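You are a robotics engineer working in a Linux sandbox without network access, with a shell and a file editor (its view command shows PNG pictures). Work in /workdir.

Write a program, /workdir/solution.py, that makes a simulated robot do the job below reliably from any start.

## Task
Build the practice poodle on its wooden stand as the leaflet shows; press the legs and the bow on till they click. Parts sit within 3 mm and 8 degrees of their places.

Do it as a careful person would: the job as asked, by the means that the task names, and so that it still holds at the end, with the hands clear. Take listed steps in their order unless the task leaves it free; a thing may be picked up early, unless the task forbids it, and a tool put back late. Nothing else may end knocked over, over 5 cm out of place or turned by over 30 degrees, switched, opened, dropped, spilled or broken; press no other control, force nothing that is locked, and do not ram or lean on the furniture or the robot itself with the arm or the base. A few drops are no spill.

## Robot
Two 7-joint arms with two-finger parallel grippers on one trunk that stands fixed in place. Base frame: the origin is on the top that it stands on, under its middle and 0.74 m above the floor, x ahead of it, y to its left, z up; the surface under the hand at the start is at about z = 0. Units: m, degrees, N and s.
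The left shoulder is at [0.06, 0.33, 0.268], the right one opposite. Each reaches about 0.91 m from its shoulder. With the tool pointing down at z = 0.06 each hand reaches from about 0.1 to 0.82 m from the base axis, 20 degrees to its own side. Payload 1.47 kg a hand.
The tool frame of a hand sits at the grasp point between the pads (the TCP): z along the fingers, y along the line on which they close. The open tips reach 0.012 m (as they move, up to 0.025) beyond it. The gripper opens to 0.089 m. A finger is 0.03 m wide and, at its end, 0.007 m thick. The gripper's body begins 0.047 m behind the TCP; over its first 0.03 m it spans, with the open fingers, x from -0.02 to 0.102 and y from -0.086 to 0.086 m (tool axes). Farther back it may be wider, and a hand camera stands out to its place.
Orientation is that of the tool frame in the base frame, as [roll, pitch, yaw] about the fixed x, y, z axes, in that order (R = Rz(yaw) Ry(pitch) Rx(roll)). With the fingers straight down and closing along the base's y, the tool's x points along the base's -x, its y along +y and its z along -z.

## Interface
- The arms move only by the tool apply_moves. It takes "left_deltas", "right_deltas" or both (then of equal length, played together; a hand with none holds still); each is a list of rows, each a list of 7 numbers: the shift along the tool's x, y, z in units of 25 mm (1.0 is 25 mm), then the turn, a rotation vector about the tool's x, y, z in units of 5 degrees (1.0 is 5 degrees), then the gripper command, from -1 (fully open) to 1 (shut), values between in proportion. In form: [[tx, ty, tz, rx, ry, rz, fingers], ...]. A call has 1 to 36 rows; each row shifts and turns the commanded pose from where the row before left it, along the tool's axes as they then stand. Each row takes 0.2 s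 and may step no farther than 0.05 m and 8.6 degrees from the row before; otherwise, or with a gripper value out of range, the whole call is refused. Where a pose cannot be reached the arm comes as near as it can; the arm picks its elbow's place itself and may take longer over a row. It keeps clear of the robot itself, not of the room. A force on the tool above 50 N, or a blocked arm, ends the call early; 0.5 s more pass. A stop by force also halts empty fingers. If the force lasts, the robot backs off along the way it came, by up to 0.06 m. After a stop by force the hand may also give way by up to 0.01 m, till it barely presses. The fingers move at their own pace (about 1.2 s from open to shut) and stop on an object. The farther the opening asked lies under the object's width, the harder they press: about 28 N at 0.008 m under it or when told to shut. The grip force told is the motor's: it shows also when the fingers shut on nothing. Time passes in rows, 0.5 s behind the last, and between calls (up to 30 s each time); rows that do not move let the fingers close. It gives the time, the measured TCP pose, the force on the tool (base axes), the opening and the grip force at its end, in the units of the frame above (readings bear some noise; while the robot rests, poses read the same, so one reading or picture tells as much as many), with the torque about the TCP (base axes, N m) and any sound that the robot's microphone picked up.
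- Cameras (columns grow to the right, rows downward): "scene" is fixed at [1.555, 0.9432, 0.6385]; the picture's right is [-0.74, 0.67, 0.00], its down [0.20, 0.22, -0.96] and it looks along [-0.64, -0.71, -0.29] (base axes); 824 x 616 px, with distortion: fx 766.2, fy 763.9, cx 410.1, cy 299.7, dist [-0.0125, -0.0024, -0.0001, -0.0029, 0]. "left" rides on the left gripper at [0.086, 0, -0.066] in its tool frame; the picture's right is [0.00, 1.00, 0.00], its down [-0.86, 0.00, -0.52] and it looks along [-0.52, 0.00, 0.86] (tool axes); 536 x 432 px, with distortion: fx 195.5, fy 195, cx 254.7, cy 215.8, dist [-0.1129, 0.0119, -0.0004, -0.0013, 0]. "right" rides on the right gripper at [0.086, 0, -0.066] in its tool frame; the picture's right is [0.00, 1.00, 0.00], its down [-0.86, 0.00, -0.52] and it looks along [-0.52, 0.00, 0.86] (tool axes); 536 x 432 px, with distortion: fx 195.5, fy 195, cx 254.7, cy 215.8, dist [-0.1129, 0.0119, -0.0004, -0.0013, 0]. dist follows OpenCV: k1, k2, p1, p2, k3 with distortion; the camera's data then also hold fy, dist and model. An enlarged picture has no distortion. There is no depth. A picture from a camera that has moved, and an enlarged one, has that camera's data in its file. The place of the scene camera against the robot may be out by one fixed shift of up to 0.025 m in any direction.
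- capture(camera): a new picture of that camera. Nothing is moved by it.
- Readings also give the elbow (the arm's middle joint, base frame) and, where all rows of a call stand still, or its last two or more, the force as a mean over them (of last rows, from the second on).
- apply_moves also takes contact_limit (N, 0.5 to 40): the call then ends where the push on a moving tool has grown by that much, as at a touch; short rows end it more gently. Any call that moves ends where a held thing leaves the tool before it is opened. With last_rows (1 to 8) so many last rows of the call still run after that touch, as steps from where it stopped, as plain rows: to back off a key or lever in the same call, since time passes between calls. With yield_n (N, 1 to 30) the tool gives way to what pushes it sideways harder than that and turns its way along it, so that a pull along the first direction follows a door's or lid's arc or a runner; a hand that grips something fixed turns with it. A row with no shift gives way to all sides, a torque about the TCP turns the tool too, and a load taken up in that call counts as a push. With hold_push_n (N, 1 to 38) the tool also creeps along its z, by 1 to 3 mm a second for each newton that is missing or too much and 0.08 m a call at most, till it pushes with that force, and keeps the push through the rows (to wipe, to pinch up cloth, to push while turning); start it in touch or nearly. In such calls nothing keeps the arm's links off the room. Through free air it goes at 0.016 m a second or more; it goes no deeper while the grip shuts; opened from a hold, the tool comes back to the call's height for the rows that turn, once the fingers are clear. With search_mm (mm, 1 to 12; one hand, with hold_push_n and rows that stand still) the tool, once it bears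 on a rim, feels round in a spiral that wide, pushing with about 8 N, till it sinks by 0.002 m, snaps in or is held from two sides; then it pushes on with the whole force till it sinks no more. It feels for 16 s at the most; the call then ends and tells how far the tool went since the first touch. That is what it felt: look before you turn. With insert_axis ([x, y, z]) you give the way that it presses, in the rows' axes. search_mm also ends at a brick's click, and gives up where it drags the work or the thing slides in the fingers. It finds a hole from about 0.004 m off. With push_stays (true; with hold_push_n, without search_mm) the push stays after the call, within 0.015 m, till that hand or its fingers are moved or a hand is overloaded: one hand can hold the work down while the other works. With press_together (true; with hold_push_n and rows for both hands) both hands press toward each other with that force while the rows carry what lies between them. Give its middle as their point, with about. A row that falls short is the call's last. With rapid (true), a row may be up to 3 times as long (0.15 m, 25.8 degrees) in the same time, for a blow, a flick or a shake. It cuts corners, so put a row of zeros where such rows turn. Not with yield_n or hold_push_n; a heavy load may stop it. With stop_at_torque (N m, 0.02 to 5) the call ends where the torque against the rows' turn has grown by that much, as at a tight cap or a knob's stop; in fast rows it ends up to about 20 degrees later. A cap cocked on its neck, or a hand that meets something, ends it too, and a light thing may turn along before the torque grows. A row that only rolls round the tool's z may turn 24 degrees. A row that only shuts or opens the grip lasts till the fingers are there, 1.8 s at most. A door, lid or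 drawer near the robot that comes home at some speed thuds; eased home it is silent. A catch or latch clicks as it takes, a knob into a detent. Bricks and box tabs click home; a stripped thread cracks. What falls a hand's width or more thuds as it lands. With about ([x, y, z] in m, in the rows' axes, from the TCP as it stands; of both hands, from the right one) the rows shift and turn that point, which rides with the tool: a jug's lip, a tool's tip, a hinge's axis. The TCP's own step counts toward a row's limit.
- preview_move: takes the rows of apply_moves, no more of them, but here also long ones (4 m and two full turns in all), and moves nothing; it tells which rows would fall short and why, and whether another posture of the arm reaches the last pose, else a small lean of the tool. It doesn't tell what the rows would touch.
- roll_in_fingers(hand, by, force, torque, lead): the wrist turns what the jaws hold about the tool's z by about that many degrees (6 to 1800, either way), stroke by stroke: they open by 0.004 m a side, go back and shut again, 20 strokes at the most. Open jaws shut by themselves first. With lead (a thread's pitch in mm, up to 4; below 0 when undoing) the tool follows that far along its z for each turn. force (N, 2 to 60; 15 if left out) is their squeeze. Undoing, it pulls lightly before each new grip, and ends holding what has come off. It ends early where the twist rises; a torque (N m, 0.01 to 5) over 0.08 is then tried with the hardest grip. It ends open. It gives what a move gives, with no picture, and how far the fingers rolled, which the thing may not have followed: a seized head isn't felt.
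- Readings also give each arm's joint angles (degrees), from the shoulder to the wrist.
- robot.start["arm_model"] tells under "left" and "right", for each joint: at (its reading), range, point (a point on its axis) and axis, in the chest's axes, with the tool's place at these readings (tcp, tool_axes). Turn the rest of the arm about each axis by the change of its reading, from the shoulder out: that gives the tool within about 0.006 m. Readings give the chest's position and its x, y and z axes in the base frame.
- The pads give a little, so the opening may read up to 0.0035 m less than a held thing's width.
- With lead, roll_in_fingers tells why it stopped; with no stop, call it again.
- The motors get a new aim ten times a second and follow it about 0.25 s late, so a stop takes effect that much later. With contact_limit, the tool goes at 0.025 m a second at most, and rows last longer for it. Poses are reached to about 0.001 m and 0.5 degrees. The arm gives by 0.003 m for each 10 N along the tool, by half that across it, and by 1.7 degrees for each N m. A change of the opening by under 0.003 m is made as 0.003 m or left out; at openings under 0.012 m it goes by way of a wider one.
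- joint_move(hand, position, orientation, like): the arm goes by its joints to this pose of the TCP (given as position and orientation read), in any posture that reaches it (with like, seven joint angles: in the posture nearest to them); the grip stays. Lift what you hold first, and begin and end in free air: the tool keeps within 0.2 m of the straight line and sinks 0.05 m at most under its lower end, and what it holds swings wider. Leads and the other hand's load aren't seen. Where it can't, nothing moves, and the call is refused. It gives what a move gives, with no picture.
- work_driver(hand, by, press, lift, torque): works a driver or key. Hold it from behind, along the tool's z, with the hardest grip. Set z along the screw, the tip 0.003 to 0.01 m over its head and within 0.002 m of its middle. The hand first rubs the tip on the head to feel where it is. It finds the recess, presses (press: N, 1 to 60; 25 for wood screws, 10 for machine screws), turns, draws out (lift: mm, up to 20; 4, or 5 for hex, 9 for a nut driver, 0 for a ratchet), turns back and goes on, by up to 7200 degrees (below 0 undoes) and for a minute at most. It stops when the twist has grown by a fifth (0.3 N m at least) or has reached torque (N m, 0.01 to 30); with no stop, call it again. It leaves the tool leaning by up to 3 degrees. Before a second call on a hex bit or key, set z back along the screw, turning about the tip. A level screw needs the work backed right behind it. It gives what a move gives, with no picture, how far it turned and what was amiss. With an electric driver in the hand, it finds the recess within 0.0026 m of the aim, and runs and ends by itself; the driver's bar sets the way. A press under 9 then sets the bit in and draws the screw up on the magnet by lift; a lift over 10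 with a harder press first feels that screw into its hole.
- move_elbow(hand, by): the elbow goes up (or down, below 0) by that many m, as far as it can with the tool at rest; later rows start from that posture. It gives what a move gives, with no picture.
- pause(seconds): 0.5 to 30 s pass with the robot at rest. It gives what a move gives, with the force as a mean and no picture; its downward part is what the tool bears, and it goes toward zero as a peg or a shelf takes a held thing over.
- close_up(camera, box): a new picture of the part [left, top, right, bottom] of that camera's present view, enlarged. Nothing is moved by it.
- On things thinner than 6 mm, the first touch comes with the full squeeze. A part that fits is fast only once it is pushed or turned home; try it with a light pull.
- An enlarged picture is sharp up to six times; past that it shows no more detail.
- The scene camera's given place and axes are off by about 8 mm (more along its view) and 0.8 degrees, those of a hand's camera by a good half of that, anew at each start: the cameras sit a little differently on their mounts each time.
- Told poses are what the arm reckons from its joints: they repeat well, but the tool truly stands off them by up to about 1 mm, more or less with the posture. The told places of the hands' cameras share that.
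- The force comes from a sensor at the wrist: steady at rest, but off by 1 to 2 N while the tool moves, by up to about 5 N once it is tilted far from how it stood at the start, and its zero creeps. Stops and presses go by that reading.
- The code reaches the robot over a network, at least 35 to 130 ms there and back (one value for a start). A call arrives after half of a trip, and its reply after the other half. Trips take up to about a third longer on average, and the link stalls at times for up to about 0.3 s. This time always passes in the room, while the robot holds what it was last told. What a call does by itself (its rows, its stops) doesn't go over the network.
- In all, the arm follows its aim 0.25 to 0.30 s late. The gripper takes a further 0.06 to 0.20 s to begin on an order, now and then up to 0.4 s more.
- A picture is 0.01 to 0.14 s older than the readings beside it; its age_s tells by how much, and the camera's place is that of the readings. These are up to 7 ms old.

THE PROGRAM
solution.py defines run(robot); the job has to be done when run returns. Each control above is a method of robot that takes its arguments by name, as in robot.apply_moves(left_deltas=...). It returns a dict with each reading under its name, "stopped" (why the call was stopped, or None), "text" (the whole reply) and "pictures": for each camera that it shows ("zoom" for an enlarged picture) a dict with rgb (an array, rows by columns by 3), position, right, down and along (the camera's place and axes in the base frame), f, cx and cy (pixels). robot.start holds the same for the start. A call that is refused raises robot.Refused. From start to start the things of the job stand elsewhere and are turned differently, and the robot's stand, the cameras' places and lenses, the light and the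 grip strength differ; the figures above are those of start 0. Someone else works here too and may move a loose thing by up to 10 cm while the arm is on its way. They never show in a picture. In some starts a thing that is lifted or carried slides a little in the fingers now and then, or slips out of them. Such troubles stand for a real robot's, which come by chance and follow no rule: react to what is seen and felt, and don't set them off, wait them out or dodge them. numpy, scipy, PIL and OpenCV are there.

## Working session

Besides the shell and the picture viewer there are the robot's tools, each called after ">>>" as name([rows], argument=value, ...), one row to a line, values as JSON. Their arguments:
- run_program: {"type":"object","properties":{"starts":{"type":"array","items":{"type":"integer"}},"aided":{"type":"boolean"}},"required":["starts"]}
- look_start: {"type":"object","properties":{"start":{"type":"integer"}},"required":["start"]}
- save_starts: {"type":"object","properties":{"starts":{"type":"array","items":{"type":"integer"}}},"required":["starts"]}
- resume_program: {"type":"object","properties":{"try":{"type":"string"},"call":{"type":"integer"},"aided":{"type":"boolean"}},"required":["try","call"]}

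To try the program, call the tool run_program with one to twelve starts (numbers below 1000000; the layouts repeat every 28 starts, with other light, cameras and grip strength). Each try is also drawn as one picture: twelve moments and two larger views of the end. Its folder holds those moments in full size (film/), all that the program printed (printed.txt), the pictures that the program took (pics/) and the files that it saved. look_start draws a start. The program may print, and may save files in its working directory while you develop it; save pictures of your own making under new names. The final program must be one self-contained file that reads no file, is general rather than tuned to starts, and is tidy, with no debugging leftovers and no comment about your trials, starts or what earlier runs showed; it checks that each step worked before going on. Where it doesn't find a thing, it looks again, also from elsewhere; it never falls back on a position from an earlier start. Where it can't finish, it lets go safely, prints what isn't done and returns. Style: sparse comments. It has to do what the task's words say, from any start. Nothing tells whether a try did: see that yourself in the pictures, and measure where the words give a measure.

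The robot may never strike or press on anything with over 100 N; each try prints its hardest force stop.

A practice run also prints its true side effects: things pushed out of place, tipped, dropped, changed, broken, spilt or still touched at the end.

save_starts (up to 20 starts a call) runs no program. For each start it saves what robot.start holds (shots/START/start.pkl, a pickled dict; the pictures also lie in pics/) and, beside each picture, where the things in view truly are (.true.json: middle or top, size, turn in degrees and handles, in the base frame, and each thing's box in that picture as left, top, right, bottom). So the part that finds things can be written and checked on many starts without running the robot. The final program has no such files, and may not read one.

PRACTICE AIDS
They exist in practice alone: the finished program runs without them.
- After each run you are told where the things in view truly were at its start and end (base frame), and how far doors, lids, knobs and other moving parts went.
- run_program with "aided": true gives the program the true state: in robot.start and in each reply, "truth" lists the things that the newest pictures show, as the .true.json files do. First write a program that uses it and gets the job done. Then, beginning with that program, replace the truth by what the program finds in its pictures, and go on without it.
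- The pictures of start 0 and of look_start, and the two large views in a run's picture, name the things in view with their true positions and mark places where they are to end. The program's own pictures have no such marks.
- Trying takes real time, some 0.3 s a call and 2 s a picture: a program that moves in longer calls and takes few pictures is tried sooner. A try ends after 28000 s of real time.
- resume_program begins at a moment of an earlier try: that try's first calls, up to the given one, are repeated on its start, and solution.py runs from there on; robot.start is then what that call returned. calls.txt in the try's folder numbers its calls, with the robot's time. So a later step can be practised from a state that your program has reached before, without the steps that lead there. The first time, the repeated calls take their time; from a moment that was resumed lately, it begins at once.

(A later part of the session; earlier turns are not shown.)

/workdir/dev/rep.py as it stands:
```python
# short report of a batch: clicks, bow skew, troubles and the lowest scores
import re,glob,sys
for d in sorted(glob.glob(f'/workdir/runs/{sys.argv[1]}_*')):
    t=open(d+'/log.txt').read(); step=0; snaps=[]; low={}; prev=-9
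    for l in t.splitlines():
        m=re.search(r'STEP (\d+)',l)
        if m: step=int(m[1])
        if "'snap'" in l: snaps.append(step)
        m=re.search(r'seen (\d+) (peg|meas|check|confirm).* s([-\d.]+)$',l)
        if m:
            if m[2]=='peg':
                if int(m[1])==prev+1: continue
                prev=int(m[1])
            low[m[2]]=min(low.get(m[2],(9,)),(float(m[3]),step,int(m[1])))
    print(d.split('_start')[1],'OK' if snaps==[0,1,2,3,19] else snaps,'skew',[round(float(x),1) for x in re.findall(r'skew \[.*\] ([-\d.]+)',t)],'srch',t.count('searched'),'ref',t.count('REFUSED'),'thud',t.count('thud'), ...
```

View /workdir/v/a.png

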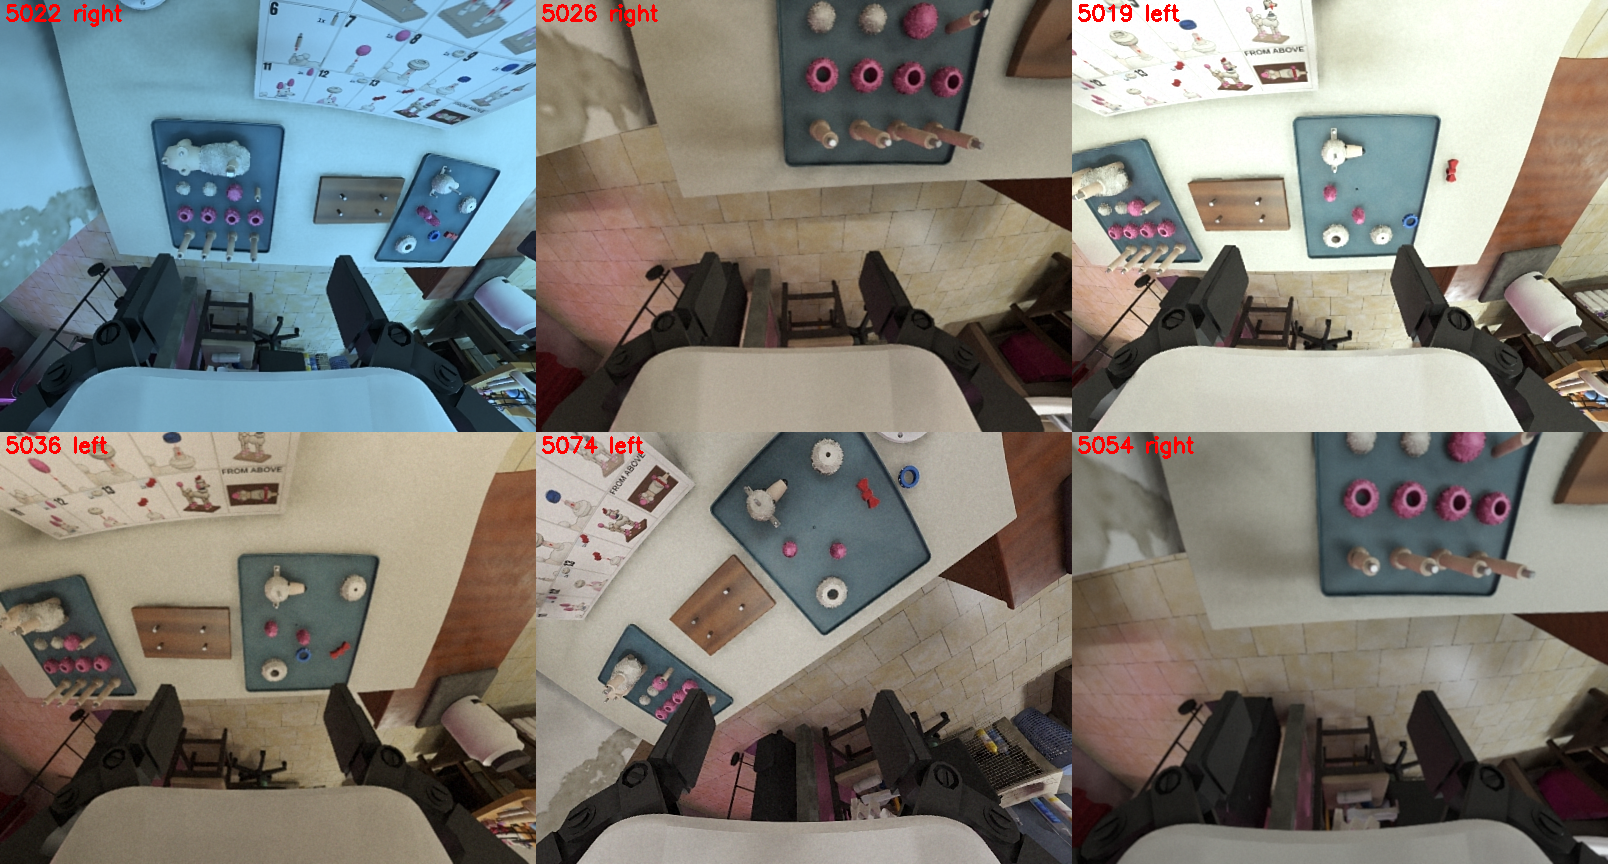

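>>> run_program(starts=[5022,5026,5019,5036,5074,5054,5060,5068])

```text
start 5022: the program ran to its end; ended at 705 s after 504 calls; force stops 0; side effects: none; picture: runs/039_start5022/film.png
truly, at the start (base frame, m): poodle stand middle [0.476, 0.098, 0.019], turned 91.0 degrees; ankle pompom middle [0.511, -0.308, 0.018], turned 87.0 degrees; ankle pompom middle [0.514, -0.253, 0.018], turned 87.0 degrees; ankle pompom middle [0.516, -0.198, 0.018], turned 87.0 degrees; ankle pompom middle [0.519, -0.143, 0.018], turned 87.0 degrees; poodle body middle [0.374, -0.236, 0.064], turned 87.0 degrees; hip rosette middle [0.448, -0.305, 0.014], turned 87.0 degrees; hip rosette middle [0.451, -0.245, 0.014], turned 87.0 degrees; poodle tail middle [0.454, -0.14, 0.032], turned 87.0 degrees; tail pompom middle [0.454, -0.19, 0.02], turned 87.0 degrees; neck ruff middle [0.607, 0.283, 0.016], turned 85.0 degrees; poodle collar middle [0.581, 0.371, 0.01], turned -18.0 degrees; poodle head middle [0.419, 0.314, 0.041], turned 85.0 degrees; poodle ear middle [0.497, 0.282, 0.025], turned 85.0 degrees; poodle ear middle [0.519, 0.319, 0.025], turned -155.0 degrees; topknot middle [0.476, 0.429, 0.015], turned 109.0 degrees
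truly, at the end (base frame, m): poodle stand middle [0.475, 0.097, 0.019], turned 92.0 degrees; ankle pompom middle [0.497, 0.05, 0.048], turned 103.0 degrees; ankle pompom middle [0.493, 0.146, 0.048], turned 58.0 degrees; ankle pompom middle [0.457, 0.048, 0.048], turned 88.0 degrees; ankle pompom middle [0.454, 0.145, 0.048], turned 88.0 degrees; poodle body middle [0.476, 0.097, 0.163], turned 92.0 degrees; hip rosette middle [0.492, 0.06, 0.176], turned 89.0 degrees; hip rosette middle [0.462, 0.059, 0.176], turned 44.0 degrees; poodle tail middle [0.478, 0.026, 0.192], turned 103.0 degrees; tail pompom middle [0.478, 0.026, 0.222], turned 119.0 degrees; neck ruff middle [0.474, 0.148, 0.184], turned 51.0 degrees; poodle collar middle [0.474, 0.149, 0.201], turned -76.0 degrees; poodle head middle [0.474, 0.165, 0.245], turned 92.0 degrees; poodle ear middle [0.44, 0.147, 0.233], turned 76.0 degrees; poodle ear middle [0.509, 0.15, 0.233], turned -138.0 degrees; topknot middle [0.474, 0.149, 0.259], turned 67.0 degrees
real 989 cpu 33 calls [504, 705.4] pics 165

start 5026: the program ran to its end; ended at 758 s after 531 calls; force stops 0; side effects: none; picture: runs/039_start5026/film.png
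truly, at the start (base frame, m): poodle stand middle [0.451, 0.076, 0.019], turned 93.0 degrees; ankle pompom middle [0.543, -0.292, 0.018], turned 92.0 degrees; ankle pompom middle [0.542, -0.237, 0.018], turned 92.0 degrees; ankle pompom middle [0.54, -0.182, 0.018], turned 92.0 degrees; ankle pompom middle [0.538, -0.128, 0.018], turned 92.0 degrees; poodle body middle [0.402, -0.232, 0.064], turned 92.0 degrees; hip rosette middle [0.48, -0.294, 0.014], turned 92.0 degrees; hip rosette middle [0.479, -0.234, 0.014], turned 92.0 degrees; poodle tail middle [0.474, -0.129, 0.032], turned 92.0 degrees; tail pompom middle [0.477, -0.179, 0.02], turned 92.0 degrees; neck ruff middle [0.552, 0.294, 0.016], turned 94.0 degrees; poodle collar middle [0.529, 0.448, 0.01], turned 40.0 degrees; poodle head middle [0.362, 0.298, 0.041], turned 94.0 degrees; poodle ear middle [0.443, 0.277, 0.025], turned 94.0 degrees; poodle ear middle [0.479, 0.37, 0.025], turned -127.0 degrees; topknot middle [0.363, 0.417, 0.015], turned -13.0 degrees
truly, at the end (base frame, m): poodle stand middle [0.451, 0.075, 0.019], turned 93.0 degrees; ankle pompom middle [0.474, 0.029, 0.048], turned 110.0 degrees; ankle pompom middle [0.469, 0.124, 0.048], turned 54.0 degrees; ankle pompom middle [0.433, 0.027, 0.048], turned 81.0 degrees; ankle pompom middle [0.429, 0.123, 0.048], turned 80.0 degrees; poodle body middle [0.452, 0.075, 0.163], turned 93.0 degrees; hip rosette middle [0.469, 0.038, 0.176], turned 94.0 degrees; hip rosette middle [0.438, 0.037, 0.176], turned 35.0 degrees; poodle tail middle [0.455, 0.005, 0.192], turned 109.0 degrees; tail pompom middle [0.455, 0.005, 0.222], turned 125.0 degrees; neck ruff middle [0.45, 0.127, 0.184], turned 73.0 degrees; poodle collar middle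 [0.45, 0.127, 0.201], turned -78.0 degrees; poodle head middle [0.448, 0.144, 0.245], turned 93.0 degrees; poodle ear middle [0.415, 0.126, 0.233], turned 111.0 degrees; poodle ear middle [0.483, 0.129, 0.233], turned -122.0 degrees; topknot middle [0.449, 0.127, 0.259], turned -56.0 degrees
body: stopped in row 11 (right hand): the held thing left the tool; the commanded pose is now the measured one
real 1042 cpu 59 calls [531, 758.2] pics 173

start 5019: the program ran to its end; ended at 705 s after 497 calls; force stops 0; side effects: none; picture: runs/039_start5019/film.png
truly, at the start (base frame, m): poodle stand middle [0.486, 0.092, 0.019], turned 91.0 degrees; ankle pompom middle [0.553, -0.272, 0.018], turned 94.0 degrees; ankle pompom middle [0.549, -0.217, 0.018], turned 94.0 degrees; ankle pompom middle [0.545, -0.162, 0.018], turned 94.0 degrees; ankle pompom middle [0.541, -0.107, 0.018], turned 94.0 degrees; poodle body middle [0.408, -0.217, 0.064], turned 94.0 degrees; hip rosette middle [0.49, -0.276, 0.014], turned 94.0 degrees; hip rosette middle [0.486, -0.217, 0.014], turned 94.0 degrees; poodle tail middle [0.476, -0.112, 0.032], turned 94.0 degrees; tail pompom middle [0.482, -0.162, 0.02], turned 94.0 degrees; neck ruff middle [0.562, 0.295, 0.016], turned 92.0 degrees; poodle collar middle [0.525, 0.462, 0.01], turned 130.0 degrees; poodle head middle [0.372, 0.304, 0.041], turned 92.0 degrees; poodle ear middle [0.452, 0.281, 0.025], turned 92.0 degrees; poodle ear middle [0.503, 0.341, 0.025], turned -16.0 degrees; topknot middle [0.56, 0.4, 0.015], turned 178.0 degrees
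truly, at the end (base frame, m): poodle stand middle [0.486, 0.092, 0.019], turned 91.0 degrees; ankle pompom middle [0.507, 0.045, 0.048], turned 111.0 degrees; ankle pompom middle [0.505, 0.14, 0.048], turned 50.0 degrees; ankle pompom middle [0.467, 0.044, 0.048], turned 79.0 degrees; ankle pompom middle [0.465, 0.14, 0.048], turned 80.0 degrees; poodle body middle [0.486, 0.092, 0.163], turned 91.0 degrees; hip rosette middle [0.502, 0.054, 0.176], turned 96.0 degrees; hip rosette middle [0.472, 0.054, 0.176], turned 35.0 degrees; poodle tail middle [0.488, 0.021, 0.192], turned 110.0 degrees; tail pompom middle [0.488, 0.021, 0.222], turned 125.0 degrees; neck ruff middle [0.485, 0.144, 0.184], turned 63.0 degrees; poodle collar middle [0.485, 0.144, 0.201], turned 10.0 degrees; poodle head middle [0.486, 0.16, 0.245], turned 91.0 degrees; poodle ear middle [0.452, 0.143, 0.233], turned 92.0 degrees; poodle ear middle [0.521, 0.144, 0.233], turned -15.0 degrees; topknot middle [0.486, 0.144, 0.259], turned 135.0 degrees
real 962 cpu 35 calls [497, 704.8] pics 164

start 5036: the program ran to its end; ended at 683 s after 497 calls; force stops 0; side effects: none; picture: runs/039_start5036/film.png
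truly, at the start (base frame, m): poodle stand middle [0.528, 0.018, 0.019], turned 88.0 degrees; ankle pompom middle [0.611, -0.367, 0.018], turned 94.0 degrees; ankle pompom middle [0.608, -0.312, 0.018], turned 94.0 degrees; ankle pompom middle [0.604, -0.257, 0.018], turned 94.0 degrees; ankle pompom middle [0.6, -0.202, 0.018], turned 94.0 degrees; poodle body middle [0.467, -0.311, 0.064], turned 94.0 degrees; hip rosette middle [0.548, -0.371, 0.014], turned 94.0 degrees; hip rosette middle [0.544, -0.311, 0.014], turned 94.0 degrees; poodle tail middle [0.536, -0.207, 0.032], turned 94.0 degrees; tail pompom middle [0.541, -0.256, 0.02], turned 94.0 degrees; neck ruff middle [0.622, 0.213, 0.016], turned 91.0 degrees; poodle collar middle [0.583, 0.278, 0.01], turned 11.0 degrees; poodle head middle [0.432, 0.226, 0.041], turned 91.0 degrees; poodle ear middle [0.512, 0.201, 0.025], turned 91.0 degrees; poodle ear middle [0.531, 0.269, 0.025], turned -21.0 degrees; topknot middle [0.43, 0.356, 0.015], turned -5.0 degrees
truly, at the end (base frame, m): poodle stand middle [0.527, 0.018, 0.019], turned 88.0 degrees; ankle pompom middle [0.546, -0.031, 0.048], turned 113.0 degrees; ankle pompom middle [0.549, 0.065, 0.048], turned 167.0 degrees; ankle pompom middle [0.505, -0.029, 0.048], turned 58.0 degrees; ankle pompom middle [0.509, 0.066, 0.048], turned 77.0 degrees; poodle body middle [0.528, 0.018, 0.163], turned 88.0 degrees; hip rosette middle [0.542, -0.02, 0.176], turned 92.0 degrees; hip rosette middle [0.511, -0.019, 0.176], turned 107.0 degrees; poodle tail middle [0.525, -0.053, 0.192], turned 121.0 degrees; tail pompom middle [0.526, -0.053, 0.222], turned 107.0 degrees; neck ruff middle [0.529, 0.07, 0.184], turned 74.0 degrees; poodle collar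 middle [0.529, 0.069, 0.201], turned -21.0 degrees; poodle head middle [0.53, 0.086, 0.245], turned 88.0 degrees; poodle ear middle [0.495, 0.071, 0.233], turned 103.0 degrees; poodle ear middle [0.564, 0.069, 0.233], turned -38.0 degrees; topknot middle [0.529, 0.07, 0.259], turned -98.0 degrees
real 957 cpu 31 calls [497, 682.7] pics 164

start 5074: the program ran to its end; ended at 1126 s after 567 calls; force stops 0; side effects: none; picture: runs/039_start5074/film.png
truly, at the start (base frame, m): poodle stand middle [0.411, 0.02, 0.019], turned 128.0 degrees; ankle pompom middle [0.728, -0.222, 0.018], turned 132.0 degrees; ankle pompom middle [0.691, -0.181, 0.018], turned 132.0 degrees; ankle pompom middle [0.655, -0.14, 0.018], turned 132.0 degrees; ankle pompom middle [0.618, -0.099, 0.018], turned 132.0 degrees; poodle body middle [0.581, -0.267, 0.064], turned 132.0 degrees; hip rosette middle [0.681, -0.264, 0.014], turned 132.0 degrees; hip rosette middle [0.641, -0.22, 0.014], turned 132.0 degrees; poodle tail middle [0.57, -0.143, 0.032], turned 132.0 degrees; tail pompom middle [0.605, -0.179, 0.02], turned 132.0 degrees; neck ruff middle [0.372, 0.241, 0.016], turned 131.0 degrees; poodle collar middle [0.172, 0.356, 0.006], turned -9.0 degrees; poodle head middle [0.218, 0.128, 0.041], turned 131.0 degrees; poodle ear middle [0.296, 0.161, 0.025], turned 131.0 degrees; poodle ear middle [0.296, 0.244, 0.025], turned 41.0 degrees; topknot middle [0.158, 0.217, 0.015], turned 72.0 degrees
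truly, at the end (base frame, m): poodle stand middle [0.411, 0.019, 0.019], turned 128.0 degrees; ankle pompom middle [0.456, -0.005, 0.048], turned 154.0 degrees; ankle pompom middle [0.396, 0.069, 0.048], turned -160.0 degrees; ankle pompom middle [0.424, -0.031, 0.048], turned -175.0 degrees; ankle pompom middle [0.365, 0.044, 0.048], turned -160.0 degrees; poodle body middle [0.411, 0.019, 0.163], turned 128.0 degrees; hip rosette middle [0.446, -0.001, 0.176], turned 169.0 degrees; hip rosette middle [0.422, -0.02, 0.176], turned 141.0 degrees; poodle tail middle [0.455, -0.036, 0.192], turned 156.0 degrees; tail pompom middle [0.455, -0.036, 0.222], turned -151.0 degrees; neck ruff middle [0.379, 0.06, 0.184], turned 125.0 degrees; poodle collar middle [0.171, 0.355, 0.006], turned -7.0 degrees; poodle head middle [0.218, 0.128, 0.041], turned 131.0 degrees; poodle ear middle [0.296, 0.161, 0.025], turned 131.0 degrees; poodle ear middle [0.296, 0.244, 0.025], turned 41.0 degrees; topknot middle [0.158, 0.217, 0.015], turned 72.0 degrees
collar: the left arm fell short
collar: the left arm fell short
collar: the left arm fell short
collar: the left arm fell short
collar: the left arm fell short
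collar: the collar is out of reach
collar: the left arm fell short
collar: the left arm fell short
collar: the left arm fell short
collar: the left arm fell short
collar: the collar was not gripped
collar: the collar is out of reach
Stopped: the collar could not be put on.
Not done: collar, head, ear, ear, topknot, bow
real 1578 cpu 364 calls [567, 1125.8] pics 178

start 5054: the program ran to its end; ended at 740 s after 504 calls; force stops 0; side effects: none; picture: runs/039_start5054/film.png
truly, at the start (base frame, m): poodle stand middle [0.451, 0.076, 0.019], turned 93.0 degrees; ankle pompom middle [0.543, -0.292, 0.018], turned 92.0 degrees; ankle pompom middle [0.542, -0.237, 0.018], turned 92.0 degrees; ankle pompom middle [0.54, -0.182, 0.018], turned 92.0 degrees; ankle pompom middle [0.538, -0.128, 0.018], turned 92.0 degrees; poodle body middle [0.402, -0.232, 0.064], turned 92.0 degrees; hip rosette middle [0.48, -0.294, 0.014], turned 92.0 degrees; hip rosette middle [0.479, -0.234, 0.014], turned 92.0 degrees; poodle tail middle [0.474, -0.129, 0.032], turned 92.0 degrees; tail pompom middle [0.477, -0.179, 0.02], turned 92.0 degrees; neck ruff middle [0.552, 0.294, 0.016], turned 94.0 degrees; poodle collar middle [0.529, 0.448, 0.01], turned 40.0 degrees; poodle head middle [0.362, 0.298, 0.041], turned 94.0 degrees; poodle ear middle [0.443, 0.277, 0.025], turned 94.0 degrees; poodle ear middle [0.479, 0.37, 0.025], turned -127.0 degrees; topknot middle [0.363, 0.417, 0.015], turned -13.0 degrees
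truly, at the end (base frame, m): poodle stand middle [0.451, 0.076, 0.019], turned 93.0 degrees; ankle pompom middle [0.473, 0.029, 0.048], turned 110.0 degrees; ankle pompom middle [0.469, 0.125, 0.048], turned 51.0 degrees; ankle pompom middle [0.434, 0.027, 0.048], turned 81.0 degrees; ankle pompom middle [0.428, 0.123, 0.048], turned 81.0 degrees; poodle body middle [0.452, 0.076, 0.163], turned 93.0 degrees; hip rosette middle [0.469, 0.039, 0.176], turned 95.0 degrees; hip rosette middle [0.438, 0.038, 0.176], turned 43.0 degrees; poodle tail middle [0.456, 0.005, 0.192], turned 108.0 degrees; tail pompom middle [0.456, 0.006, 0.222], turned 111.0 degrees; neck ruff middle [0.449, 0.127, 0.184], turned 67.0 degrees; poodle collar middle [0.449, 0.127, 0.201], turned -78.0 degrees; poodle head middle [0.448, 0.144, 0.245], turned 92.0 degrees; poodle ear middle [0.414, 0.127, 0.233], turned 112.0 degrees; poodle ear middle [0.483, 0.129, 0.233], turned -124.0 degrees; topknot middle [0.449, 0.128, 0.259], turned -60.0 degrees
real 1030 cpu 36 calls [504, 740.0] pics 164

start 5060: the program ran to its end; ended at 717 s after 504 calls; force stops 0; side effects: none; picture: runs/039_start5060/film.png
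truly, at the start (base frame, m): poodle stand middle [0.498, 0.096, 0.019], turned 91.0 degrees; ankle pompom middle [0.583, -0.288, 0.018], turned 90.0 degrees; ankle pompom middle [0.582, -0.233, 0.018], turned 90.0 degrees; ankle pompom middle [0.582, -0.178, 0.018], turned 90.0 degrees; ankle pompom middle [0.582, -0.123, 0.018], turned 90.0 degrees; poodle body middle [0.442, -0.224, 0.064], turned 90.0 degrees; hip rosette middle [0.52, -0.289, 0.014], turned 90.0 degrees; hip rosette middle [0.519, -0.229, 0.014], turned 90.0 degrees; poodle tail middle [0.517, -0.124, 0.032], turned 90.0 degrees; tail pompom middle [0.519, -0.174, 0.02], turned 90.0 degrees; neck ruff middle [0.604, 0.282, 0.016], turned 90.0 degrees; poodle collar middle [0.442, 0.521, 0.006], turned 83.0 degrees; poodle head middle [0.414, 0.3, 0.041], turned 90.0 degrees; poodle ear middle [0.494, 0.273, 0.025], turned 90.0 degrees; poodle ear middle [0.615, 0.449, 0.025], turned 127.0 degrees; topknot middle [0.468, 0.416, 0.015], turned -172.0 degrees
truly, at the end (base frame, m): poodle stand middle [0.498, 0.096, 0.019], turned 91.0 degrees; ankle pompom middle [0.518, 0.048, 0.048], turned 106.0 degrees; ankle pompom middle [0.517, 0.144, 0.048], turned 48.0 degrees; ankle pompom middle [0.478, 0.047, 0.048], turned 77.0 degrees; ankle pompom middle [0.477, 0.143, 0.048], turned 77.0 degrees; poodle body middle [0.498, 0.096, 0.163], turned 91.0 degrees; hip rosette middle [0.514, 0.059, 0.176], turned 91.0 degrees; hip rosette middle [0.483, 0.059, 0.176], turned 28.0 degrees; poodle tail middle [0.499, 0.026, 0.192], turned 107.0 degrees; tail pompom middle [0.499, 0.026, 0.222], turned 122.0 degrees; neck ruff middle [0.498, 0.148, 0.184], turned 60.0 degrees; poodle collar middle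 [0.498, 0.148, 0.201], turned 24.0 degrees; poodle head middle [0.498, 0.164, 0.245], turned 91.0 degrees; poodle ear middle [0.464, 0.148, 0.233], turned 104.0 degrees; poodle ear middle [0.532, 0.148, 0.233], turned -143.0 degrees; topknot middle [0.498, 0.148, 0.259], turned 143.0 degrees
real 1028 cpu 34 calls [504, 716.6] pics 164

start 5068: the program ran to its end; ended at 758 s after 500 calls; force stops 0; side effects: none; picture: runs/039_start5068/film.png
truly, at the start (base frame, m): poodle stand middle [0.544, 0.042, 0.019], turned -90.0 degrees; ankle pompom middle [0.532, -0.324, 0.018], turned 85.0 degrees; ankle pompom middle [0.536, -0.269, 0.018], turned 85.0 degrees; ankle pompom middle [0.541, -0.214, 0.018], turned 85.0 degrees; ankle pompom middle [0.545, -0.16, 0.018], turned 85.0 degrees; poodle body middle [0.397, -0.248, 0.064], turned 85.0 degrees; hip rosette middle [0.469, -0.319, 0.014], turned 85.0 degrees; hip rosette middle [0.474, -0.259, 0.014], turned 85.0 degrees; poodle tail middle [0.48, -0.154, 0.032], turned 85.0 degrees; tail pompom middle [0.478, -0.204, 0.02], turned 85.0 degrees; neck ruff middle [0.64, 0.234, 0.016], turned 82.0 degrees; poodle collar middle [0.485, 0.486, 0.006], turned 20.0 degrees; poodle head middle [0.454, 0.275, 0.041], turned 82.0 degrees; poodle ear middle [0.53, 0.239, 0.025], turned 82.0 degrees; poodle ear middle [0.598, 0.303, 0.025], turned 85.0 degrees; topknot middle [0.478, 0.401, 0.015], turned -85.0 degrees
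truly, at the end (base frame, m): poodle stand middle [0.544, 0.042, 0.019], turned -89.0 degrees; ankle pompom middle [0.564, -0.005, 0.048], turned 101.0 degrees; ankle pompom middle [0.563, 0.091, 0.048], turned 63.0 degrees; ankle pompom middle [0.524, -0.005, 0.048], turned 71.0 degrees; ankle pompom middle [0.523, 0.09, 0.048], turned 86.0 degrees; poodle body middle [0.544, 0.043, 0.163], turned 90.0 degrees; hip rosette middle [0.559, 0.005, 0.176], turned 85.0 degrees; hip rosette middle [0.529, 0.005, 0.176], turned 42.0 degrees; poodle tail middle [0.544, -0.028, 0.192], turned 101.0 degrees; tail pompom middle [0.544, -0.028, 0.222], turned 101.0 degrees; neck ruff middle [0.543, 0.095, 0.184], turned 68.0 degrees; poodle collar middle [0.544, 0.094, 0.201], turned -40.0 degrees; poodle head middle [0.544, 0.111, 0.245], turned 90.0 degrees; poodle ear middle [0.51, 0.095, 0.233], turned 97.0 degrees; poodle ear middle [0.578, 0.094, 0.233], turned 86.0 degrees; topknot middle [0.545, 0.094, 0.259], turned -158.0 degrees
real 1092 cpu 33 calls [500, 758.3] pics 164
```

```bash
cd /workdir && python dev/rep.py 039; cat dev/ev.sh dev/lg.sh; grep -n "STEP\|TROUBLE\|plan\|REFUSED" runs/039_start5074/log.txt | sed -n 28,100p | cut -c1-220; ls -d runs/*_start6 runs/*start34 runs/*start2* | tr '\n' ' '
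```

```text
5019 OK skew [-0.4] srch 0 ref 0 thud 0 press 31 meas 0.71@8#79 conf 0.47@8#81 peg 0.62@19#160 chec 0.39@15#134
5022 OK skew [1.2, 1.0] srch 0 ref 0 thud 0 press 31 meas 0.72@8#79 conf 0.47@8#81 peg 0.58@19#160 chec 0.36@15#134
5026 OK skew [0.1] srch 0 ref 2 thud 0 press 31 meas 0.70@8#88 conf 0.46@8#90 peg 0.61@19#169 chec 0.39@18#164
5036 OK skew [1.3] srch 2 ref 0 thud 0 press 31 meas 0.71@8#79 conf 0.47@8#81 peg 0.63@17#146 chec 0.38@13#120
5054 OK skew [0.5] srch 0 ref 1 thud 0 press 31 meas 0.72@8#79 conf 0.49@8#81 peg 0.58@19#160 chec 0.39@13#120
5060 OK skew [1.2] srch 1 ref 0 thud 0 press 31 meas 0.68@15#129 conf 0.51@8#81 peg 0.59@19#160 chec 0.37@15#134
5068 OK skew [0.9] srch 2 ref 0 thud 0 press 31 meas 0.70@8#79 conf 0.48@8#81 peg 0.67@10#97 chec 0.34@15#134
5074 [0, 1, 2, 3] skew [] srch 1 ref 0 thud 0 press 31 meas 0.63@13#127 conf 0.50@8#85 peg 0.72@10#101 chec 0.39@5#61
#!/bin/bash
# events: ev.sh RUN [from] [to]
awk -F'[][ ]' -v a=${2:-0} -v b=${3:-99999} '$2>=a && $2<=b' /workdir/runs/$1/log.txt | grep -E "STEP|TROUBLE|inspected|plan |setdown|onpeg|REFUSED|searched|Trace|Error" | sed -E 's/^\[([0-9]+) [0-9]+\]/\1/; s/ +/ /g; s/\[ /[/g; s/inspected/I/; s/TROUBLE/T/; s/([0-9]{2,})\.[0-9]*/\1/g' | cut -c1-90 | awk '/STEP/{printf "\n%s",$0;next}{printf "; %s",$0}'; echo
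#!/bin/bash
awk -F'[][ ]' -v a=$2 -v b=$3 '$2>=a && $2<=b' /workdir/runs/$1/log.txt | grep -v '  pic ' | sed -E "s/,? ?'hardest pres': '[0-9]+ N'//; s/ +/ /g; s/'stopped': 'stopped in (row [0-9]+) \([a-z]+ hand\): the force on the tool changed[^']*'/\1 touch/; s/'contact_limit': /cl/; s/\{\}//g" | cut -c1-${4:-190}
590:[376 599] plan right 0 2.0 [ 2.7 -0.  31.2] clear [24.9, 16.4] tilt 0.0
617:[394 629] STEP 13 neck ruff
621:[397 632] plan left 0 2.75 [ 2.1  0.  27.1] clear [23.0, 11.6] tilt 0.0
651:[416 661] STEP 14 collar
654:[418 663] plan left 0 10.0 [15.   0.  28.4] clear [4.1, 4.0] tilt 0.0
661:[422 691] TROUBLE the left arm fell short
663:[423 692] STEP 14 collar
674:[431 702] plan left 0 10.0 [15.   0.  28.4] clear [4.4, 4.0] tilt 0.0
681:[435 731] TROUBLE the left arm fell short
683:[436 732] STEP 14 collar
694:[444 743] plan left 0 10.0 [15.   0.  28.4] clear [0.7, 4.0] tilt 0.0
701:[448 771] TROUBLE the left arm fell short
703:[449 773] STEP 14 collar
714:[457 785] plan left 0 10.0 [15.  -0.  28.4] clear [2.9, 4.0] tilt 0.0
723:[463 817] TROUBLE the left arm fell short
725:[464 818] STEP 14 collar
736:[472 829] plan left 0 10.0 [15.  -0.  28.4] clear [0.6, 4.0] tilt 0.0
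745:[478 862] TROUBLE the left arm fell short
747:[479 864] STEP 14 collar
758:[487 876] TROUBLE the collar is out of reach
760:[488 887] STEP 14 collar
766:[492 892] plan left 0 10.0 [15.   0.  28.4] clear [3.4, 4.0] tilt 0.0
773:[496 920] TROUBLE the left arm fell short
775:[497 922] STEP 14 collar
786:[505 932] plan left 0 10.0 [15.   0.  28.4] clear [0.9, 4.0] tilt 0.0
793:[509 962] TROUBLE the left arm fell short
795:[510 963] STEP 14 collar
806:[518 975] plan left 0 10.0 [15.  -0.  28.4] clear [2.6, 4.0] tilt 0.0
815:[524 1007] TROUBLE the left arm fell short
817:[525 1009] STEP 14 collar
828:[533 1019] plan left 0 10.0 [15.  -0.  28.4] clear [0.5, 4.0] tilt 0.0
837:[539 1052] TROUBLE the left arm fell short
839:[540 1054] STEP 14 collar
850:[548 1065] plan left 1 135.5 [13.5 -0.  34.3] clear [0.5, 22.8] tilt 0.0
864:[556 1101] TROUBLE the collar was not gripped
866:[557 1103] STEP 14 collar
877:[565 1114] TROUBLE the collar is out of reach
runs/008_start6 runs/009_start6 runs/010_start21 runs/015_start2 runs/017_start2 runs/017_start21 runs/017_start6 runs/018_start2 runs/019_start21 runs/019_start6 runs/022_start6 runs/025_start20 runs/025_start22 runs/026_start20 runs/026_start22 runs/027_start22 runs/027_start23 runs/028_start22 runs/028_start24 runs/029_start25 runs/029_start26 runs/030_start27 runs/030_start29 runs/030_start34 runs/031_start2 runs/031_start20 runs/034_start2800 runs/034_start2830 runs/034_start2859 runs/034_start2888 runs/034_start2917 runs/034_start2947 runs/034_start2976 
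```

View /workdir/runs/039_start5074/film.png

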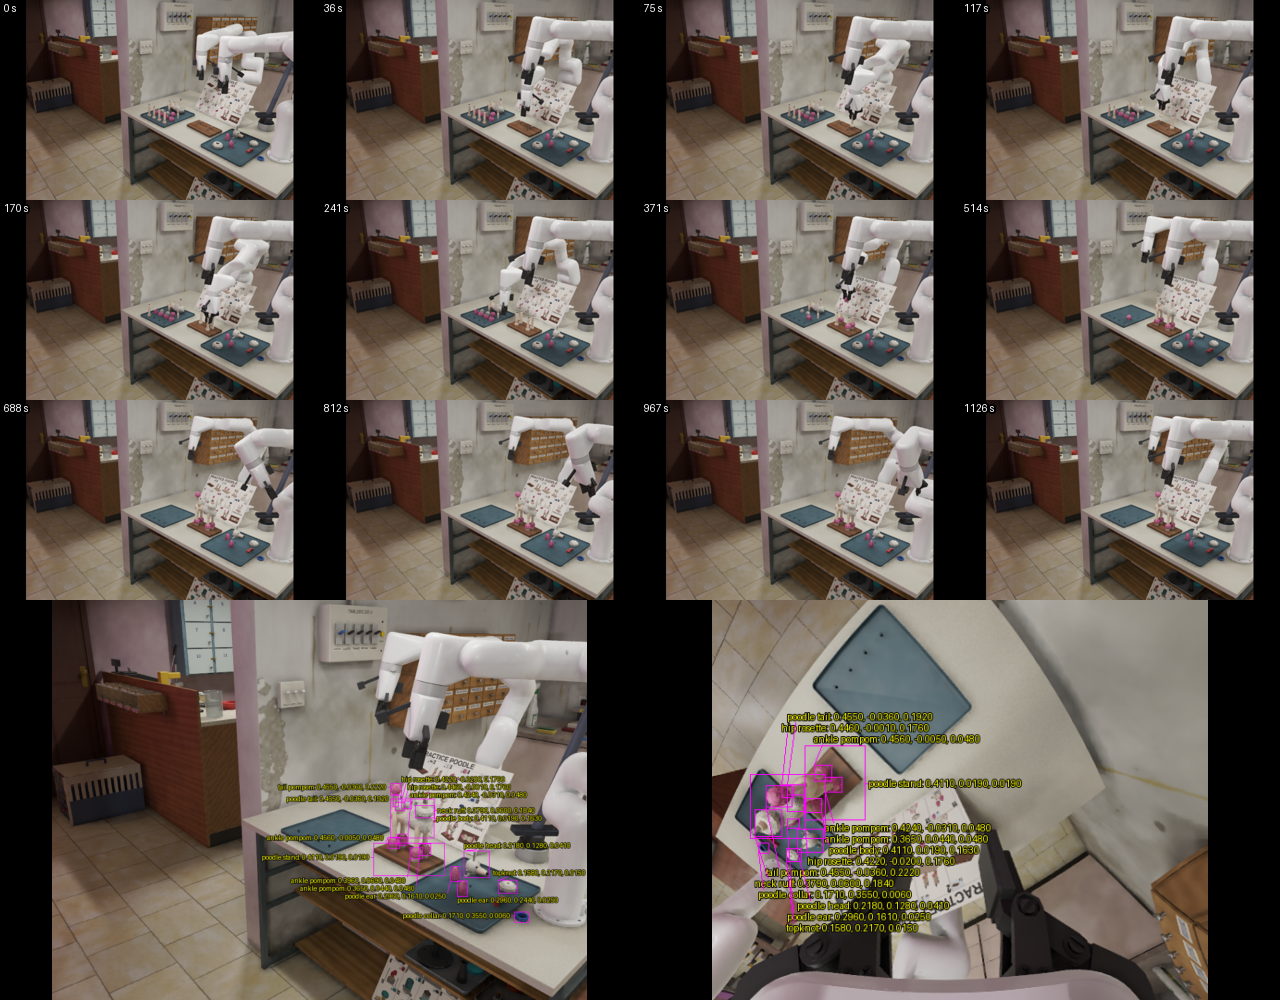

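```bash
cd /workdir && dev/lg.sh 039_start5074 416 436 230; echo; grep -n "STEP 14" runs/030_start34/log.txt runs/022_start6/log.txt; for r in 030_start34 022_start6; do awk '/STEP 14/{f=1} /STEP 15/{f=0} f' runs/$r/log.txt | grep -v ' pic ' | head -14| cut -c1-230; echo; done; for n in 2800 2830 2859 2888 2917 2947 2976 3005 3036 3065 3094 3123; do echo -n "$((n%28)) "; done
```

```text
[416 661] seen 132 check [ 3.6 -1.4] 0.0 | neck ruff [381.6 58.9 172. ] -6.2 s0.46
[416 661] STEP 14 collar
[417 663] l joint 0 [287.1 232.7 419.5] [-179.9, -10.1, -23.3] F [0.5, -0.8, -0.6] w 64.5 0.1 [23, -49, 0, 126, 0, 92, 0] 
[418 663] plan left 0 10.0 [15. 0. 28.4] clear [4.1, 4.0] tilt 0.0
[419 667] l apply 1  [287.4 232.4 419.4] [-179.9, -10.0, -23.3] F [0.4, -0.6, -0.7] w 42.5 0.0 [23, -49, 0, 126, 0, 92, 0] 
[420 688] l joint 0 [176.2 355.4 367. ] [179.8, 35.8, -15.2] F [0.7, -0.6, -0.7] w 42.5 0.1 [4, -39, 0, 128, -7, 126, -13] 
[421 688] seen 134 meas | collar [170.9 356.6 0. ] 0.0 s0.86
[421 688] seen 134 mark | collar [171.1 356.6 0. ] 0.0 s0.74
[422 691] l apply 15  [175.2 355.3 101.6] [179.9, 36.0, -15.2] F [0.2, -0.4, -0.3] w 42.5 0.1 [3, -27, -1, 166, -8, 76, -8] {'left hand ou': "row 12 (row 12: the arm would meet the robot's body; short b"}
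[422 691] TROUBLE the left arm fell short
[423 692] l apply 5  [174.9 355.1 142.1] [179.9, 35.8, -15.2] F [0.2, -0.2, -0.4] w 42.5 0.1 [3, -34, -1, 163, -7, 86, -9] 
[423 692] STEP 14 collar
[424 696] l apply 12  [174.7 355.1 362.4] [179.9, 35.8, -15.2] F [0.0, -0.4, -0.6] w 42.5 0.2 [3, -40, 0, 129, -7, 125, -13] 
[425 697] l joint 0 [356.1 66.8 419.9] [-179.9, -10.1, -41.4] F [-0.1, -0.2, -0.1] w 42.5 0.0 [42, -22, 0, 109, 0, 82, 0] 
[426 697] seen 135 stand | stand [408.7 23.2 0. ] 128.4 s0.45 | stand [411.2 20.6 0. ] 128.4 s0.63 | stand [426.7 1.6 0. ] -51.7 s0.31
[427 699] l joint 0 [287.4 233. 419.9] [179.9, -10.1, -23.5] F [0.5, -0.4, -0.6] w 42.5 0.1 [23, -49, 0, 126, 0, 92, 0] 
[428 699] seen 136 sharp 0.77 | collar [171.8 357.1 0. ] 0.0 s0.83
[429 701] l apply 1  [287. 233. 419.6] [-180.0, -10.0, -23.2] F [0.3, -0.4, -0.6] w 88.7 0.1 [23, -49, 0, 126, 0, 92, 0] 
[430 702] l joint 0 [195.6 363.2 80.9] [179.8, 24.0, 13.4] F [0.4, 0.2, -0.4] w 88.7 0.1 [-13, -32, 0, 171, 0, 65, 0] 
[431 702] plan left 0 10.0 [15. 0. 28.4] clear [4.4, 4.0] tilt 0.0
[432 707] l apply 1  [195.8 363.2 80.8] [179.9, 24.0, 13.5] F [0.4, -0.3, -0.2] w 41.5 0.1 [-13, -32, 0, 171, 0, 65, 0] 
[433 728] l joint 0 [176. 355.7 367.3] [179.9, 35.8, -15.3] F [0.5, -0.1, -0.6] w 41.5 0.1 [3, -39, 0, 128, -7, 126, -14] 
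[434 728] seen 138 meas | collar [170.7 356.4 0. ] 0.0 s0.86
[434 728] seen 138 mark | collar [170.8 356.4 0. ] 0.0 s0.74
[435 731] l apply 15  [174. 355.6 101.7] [179.8, 36.1, -15.2] F [0.3, -0.2, -0.4] w 41.5 0.0 [3, -28, -1, 166, -8, 76, -8] {'left hand ou': "row 12 (row 12: the arm would meet the robot's body; short b"}
[435 731] TROUBLE the left arm fell short
[436 732] l apply 5  [174.6 355.3 142.4] [179.9, 35.9, -15.3] F [0.3, -0.3, -0.4] w 41.5 0.1 [3, -34, 0, 163, -7, 86, -9] 
[436 732] STEP 14 collar

runs/030_start34/log.txt:683:[439 668] STEP 14 collar
runs/030_start34/log.txt:697:[448 687] STEP 14 collar
runs/022_start6/log.txt:587:[379 540] STEP 14 collar
runs/022_start6/log.txt:599:[388 562] STEP 14 collar
runs/022_start6/log.txt:610:[396 582] STEP 14 collar
runs/022_start6/log.txt:625:[406 607] STEP 14 collar
runs/022_start6/log.txt:643:[418 630] STEP 14 collar
[439 668] STEP 14 collar
[440 670]     l joint 0  [287.5 233.7 420.5] [179.9, -10.1, -23.2] F [0.7, -0.1, 0.6] w 64.4 0.1 [23, -49, 0, 126, 0, 92, 0] 
[441 670] plan right 0 8.0 [13.5 -0.  29.3] clear [4.6, 4.5] tilt 0.0
[442 674]     l joint 0  [480.5 330.6 419.8] [180.0, -9.7, -0.1] F [0.3, 0.2, 0.4] w 64.4 0.0 [0, -17, 0, 105, 0, 81, 0] 
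[443 675]     r apply 1 {} [ 479.6 -330.5  419.8] [179.9, -10.0, 0.1] F [-0.3, 0.3, 0.1] w 41.8 0.0 [-20, -18, 16, 106, 5, 81, -5] 
[444 682]     r joint 0  [172.4 356.1 116.8] [179.8, 24.0, -15.2] F [0.4, 0.3, 0.1] w 41.8 0.0 [72, 54, 0, 55, 24, 72, 80] 
[445 683]     r apply 1 {} [174.  356.9  78.7] [179.9, 24.0, -15.2] F [0.0, 0.2, -0.1] w 41.8 0.1 [72, 57, 1, 57, 24, 68, 78] 
[446 683]   seen 146 meas | collar [171.5 356.2   0. ] 0.0 s0.82
[446 683]   seen 146 mark | collar [171.2 356.2   0. ] 0.0 s0.78
[447 685]     r apply 2 {} [173.1 356.6  75.9] [179.9, 24.0, -15.2] F [0.1, 0.3, 0.1] w 41.8 0.1 [72, 57, 1, 57, 24, 67, 78] {'right hand o': "row 1 (row 1: the arm would meet the robot's body; short by "}
[447 685] TROUBLE the right arm fell short
[448 687]     r apply 5 {} [173.4 356.4 115.5] [179.9, 24.0, -15.2] F [0.0, 0.4, -0.1] w 41.8 0.1 [72, 54, 1, 55, 24, 71, 80] 
[448 687] STEP 14 collar
[449 690]     r apply 5 {} [173.1 356.2 156.1] [179.9, 24.0, -15.2] F [0.1, 0.6, 0.1] w 41.8 0.0 [72, 53, 1, 51, 23, 76, 82] 

[379 540] STEP 14 collar
[380 541]     r apply 1 {} [378.2  60.5 258.8] [-180.0, 0.0, 53.1] F [-0.4, 0.2, -0.5] w 64.5 0.0 [-60, -18, 103, 104, 18, 71, -16] 
[381 544]     r joint 0  [ 480.  -330.5  419.6] [-180.0, -10.3, -0.1] F [-0.3, 0.1, -0.2] w 64.5 0.1 [-20, -18, 16, 106, 6, 81, -5] 
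[382 546]     l joint 0  [288.  233.6 419.9] [-179.9, -10.0, -23.0] F [0.5, 0.3, 0.3] w 88.9 0.1 [23, -49, 0, 126, 0, 92, 0] 
[383 546] plan right True 8.0 [13.5  0.  29.3] clear [6.5, 4.5]
[384 552]     l joint 0  [479.3 329.8 420. ] [179.9, -9.9, 0.1] F [0.5, 0.3, 0.3] w 88.9 0.0 [0, -17, 0, 106, 0, 81, 0] 
[385 553]     r apply 1 {} [ 480.1 -330.1  419.6] [-180.0, -10.3, 0.0] F [-0.2, 0.1, -0.1] w 42.5 0.1 [-20, -18, 16, 106, 6, 81, -5] 
[386 558]     r joint 0  [172.3 358.1 215.6] [-180.0, 24.0, -14.9] F [-0.1, 0.0, -0.5] w 42.5 0.0 [71, 55, 2, 38, 21, 87, 86] 
[387 560]     r apply 7 {} [172.4 357.9 106.2] [-179.9, 24.0, -14.8] F [-0.2, -0.1, -0.4] w 42.5 0.0 [71, 55, 3, 55, 22, 70, 80] {'right hand o': "row 5 (row 5: the arm would meet the robot's body; short by "}
[387 560] TROUBLE the right arm fell short
[388 562]     r apply 5 {} [172.9 358.2 146.2] [-179.8, 24.0, -14.8] F [-0.2, 0.1, -0.5] w 42.5 0.1 [71, 54, 3, 52, 22, 75, 82] 
[388 562] STEP 14 collar
[389 566]     r joint 0  [ 479.9 -330.3  419.6] [-179.7, -9.9, 0.0] F [-0.1, 0.0, -0.2] w 42.5 0.1 [-21, -18, 16, 105, 6, 82, -5] 
[390 568]     l joint 0  [288.3 233.5 420.3] [179.8, -9.8, -22.8] F [0.4, 0.3, 0.4] w 88.9 0.2 [23, -49, 0, 126, 0, 92, 0] 

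0 2 3 4 5 7 8 9 12 13 14 15 
```

```bash
cd /workdir && sed -n 420,424p runs/039_start5074/calls.txt | cut -c1-700; cat dev/debug.py; ls runs/039_start5074 | head -30
```

```text
420 687.5 s joint_move
421 687.6 s close_up
422 690.6 s apply_moves
423 692.2 s apply_moves
424 695.5 s apply_moves

# ---- DEBUG
import pickle as _pk, time as _tm, inspect as _in, traceback as _tb
np.set_printoptions(precision=1,suppress=True,linewidth=200)
_LOG=[]; _OUT=open('log.txt','w'); _N=[0,0.0]
def dbg(*a):
    print('[%d %.0f]'%tuple(_N),*[round(float(x),2) if isinstance(x,(float,np.floating)) else x for x in a],file=_OUT,flush=True)
class _Spy:
    def __init__(s,r): s._r=r; s.start=r.start; s.Refused=r.Refused; s.last=None
    def __getattr__(s,n):
        if n.startswith('_'): raise AttributeError(n)
        f=getattr(s._r,n)
        def g(**k):
            _N[0]+=1
            try: r=f(**k)
            except Exception as e:
                dbg('REFUSED',n,e,{a:b for a,b in k.items() if 'deltas' not in a}); raise
            s.last=r; _N[1]=r.get('clock',_N[1])
            if n in('apply_moves','joint_move','pause'):
                h=k.get('hand') or ('left' if 'left_deltas' in k else 'right')
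                ex={a:b for a,b in r.items() if not a.startswith(('left_','right_','chest','left joints','right joints','stopped in','stopped (','hardest','stops so')) and a not in('clock','text','pictures','truth') and b}
                dbg('   ',h[0],n[:5],len(k.get(h+'_deltas',[])),{a:b for a,b in k.items() if 'deltas' not in a} if n=='apply_moves' else '',np.array(r[h+'_position'])*1000,r[h+'_orientation'],'F',r[h+'_force'],'w',r[h+'_width']*1000,r[h+'_grasp_force'],[int(x) for x in r[h+'_joint angles']],{a[:12]:str(b)[:60] for a,b in ex.items()} or '')
            return r
        return g
_look=Arm.look
def _look2(self,target=None,radius=0.0,**kw):
    v=_look(self,target,radius,**kw); r=self.robot.last; z=dict(r['pictures']['zoom'])
    z.update(tag='/'.join(f.function for f in _in.stack(0)[1:3]),h=self.side,p=self.p,R=self.R,mount=self.mount,white=self.white,target=target,radius=radius,call=_N[0],truth=r.get('truth'),width=self.width,marks=[])
    v.n=len(_LOG); _LOG.append(z); dbg('  pic',v.n,z['tag']); return v
Arm.look=_look2
def mark(v,things,txt=''):
    if v.n<len(_LOG): _LOG[v.n]['marks']+=[(t.kind.name,t.p,t.R,t.score) for t in things]
    dbg('  seen',v.n,txt,*['| %s %s %.1f s%.2f'%(t.kind.name,t.p,t.yaw,t.score) for t in things])
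def snap(b):
    T=lambda t:(t.kind.name,t.p,t.R)
    d=dict(arms={h:{k:v for k,v in a.__dict__.items() if k not in('robot','heard')} for h,a in b.arms.items()},stand=T(b.stand),loose=[T(t) for t in b.loose],trays={k:t.__dict__ for k,t in b.trays.items()},done=b.done,call=_N[0],last=b.last,busy=b.busy and b.busy.side)
    _pk.dump(d,open('snap%d_%d.pkl'%(b.done,_N[0]),'wb'))
_run=run
def run(robot):
    t=_tm.time()
    try: _run(_Spy(robot))
    except Exception: print(_tb.format_exc()[-900:]); dbg(_tb.format_exc())
    finally:
        _pk.dump(_LOG,open('log.pkl','wb')); print('real',round(_tm.time()-t),'cpu',round(_tm.process_time()),'calls',_N,'pics',len(_LOG))
calls.txt
film
film.png
log.pkl
log.txt
pics
printed.txt
snap0_33.pkl
snap10_299.pkl
snap11_322.pkl
snap12_342.pkl
snap12_373.pkl
snap13_394.pkl
snap14_416.pkl
snap14_423.pkl
snap14_436.pkl
snap14_449.pkl
snap14_464.pkl
snap14_479.pkl
snap14_488.pkl
snap14_497.pkl
snap14_510.pkl
snap14_525.pkl
snap14_540.pkl
snap14_557.pkl
snap1_65.pkl
snap2_97.pkl
snap3_126.pkl
snap4_157.pkl
snap5_179.pkl
```

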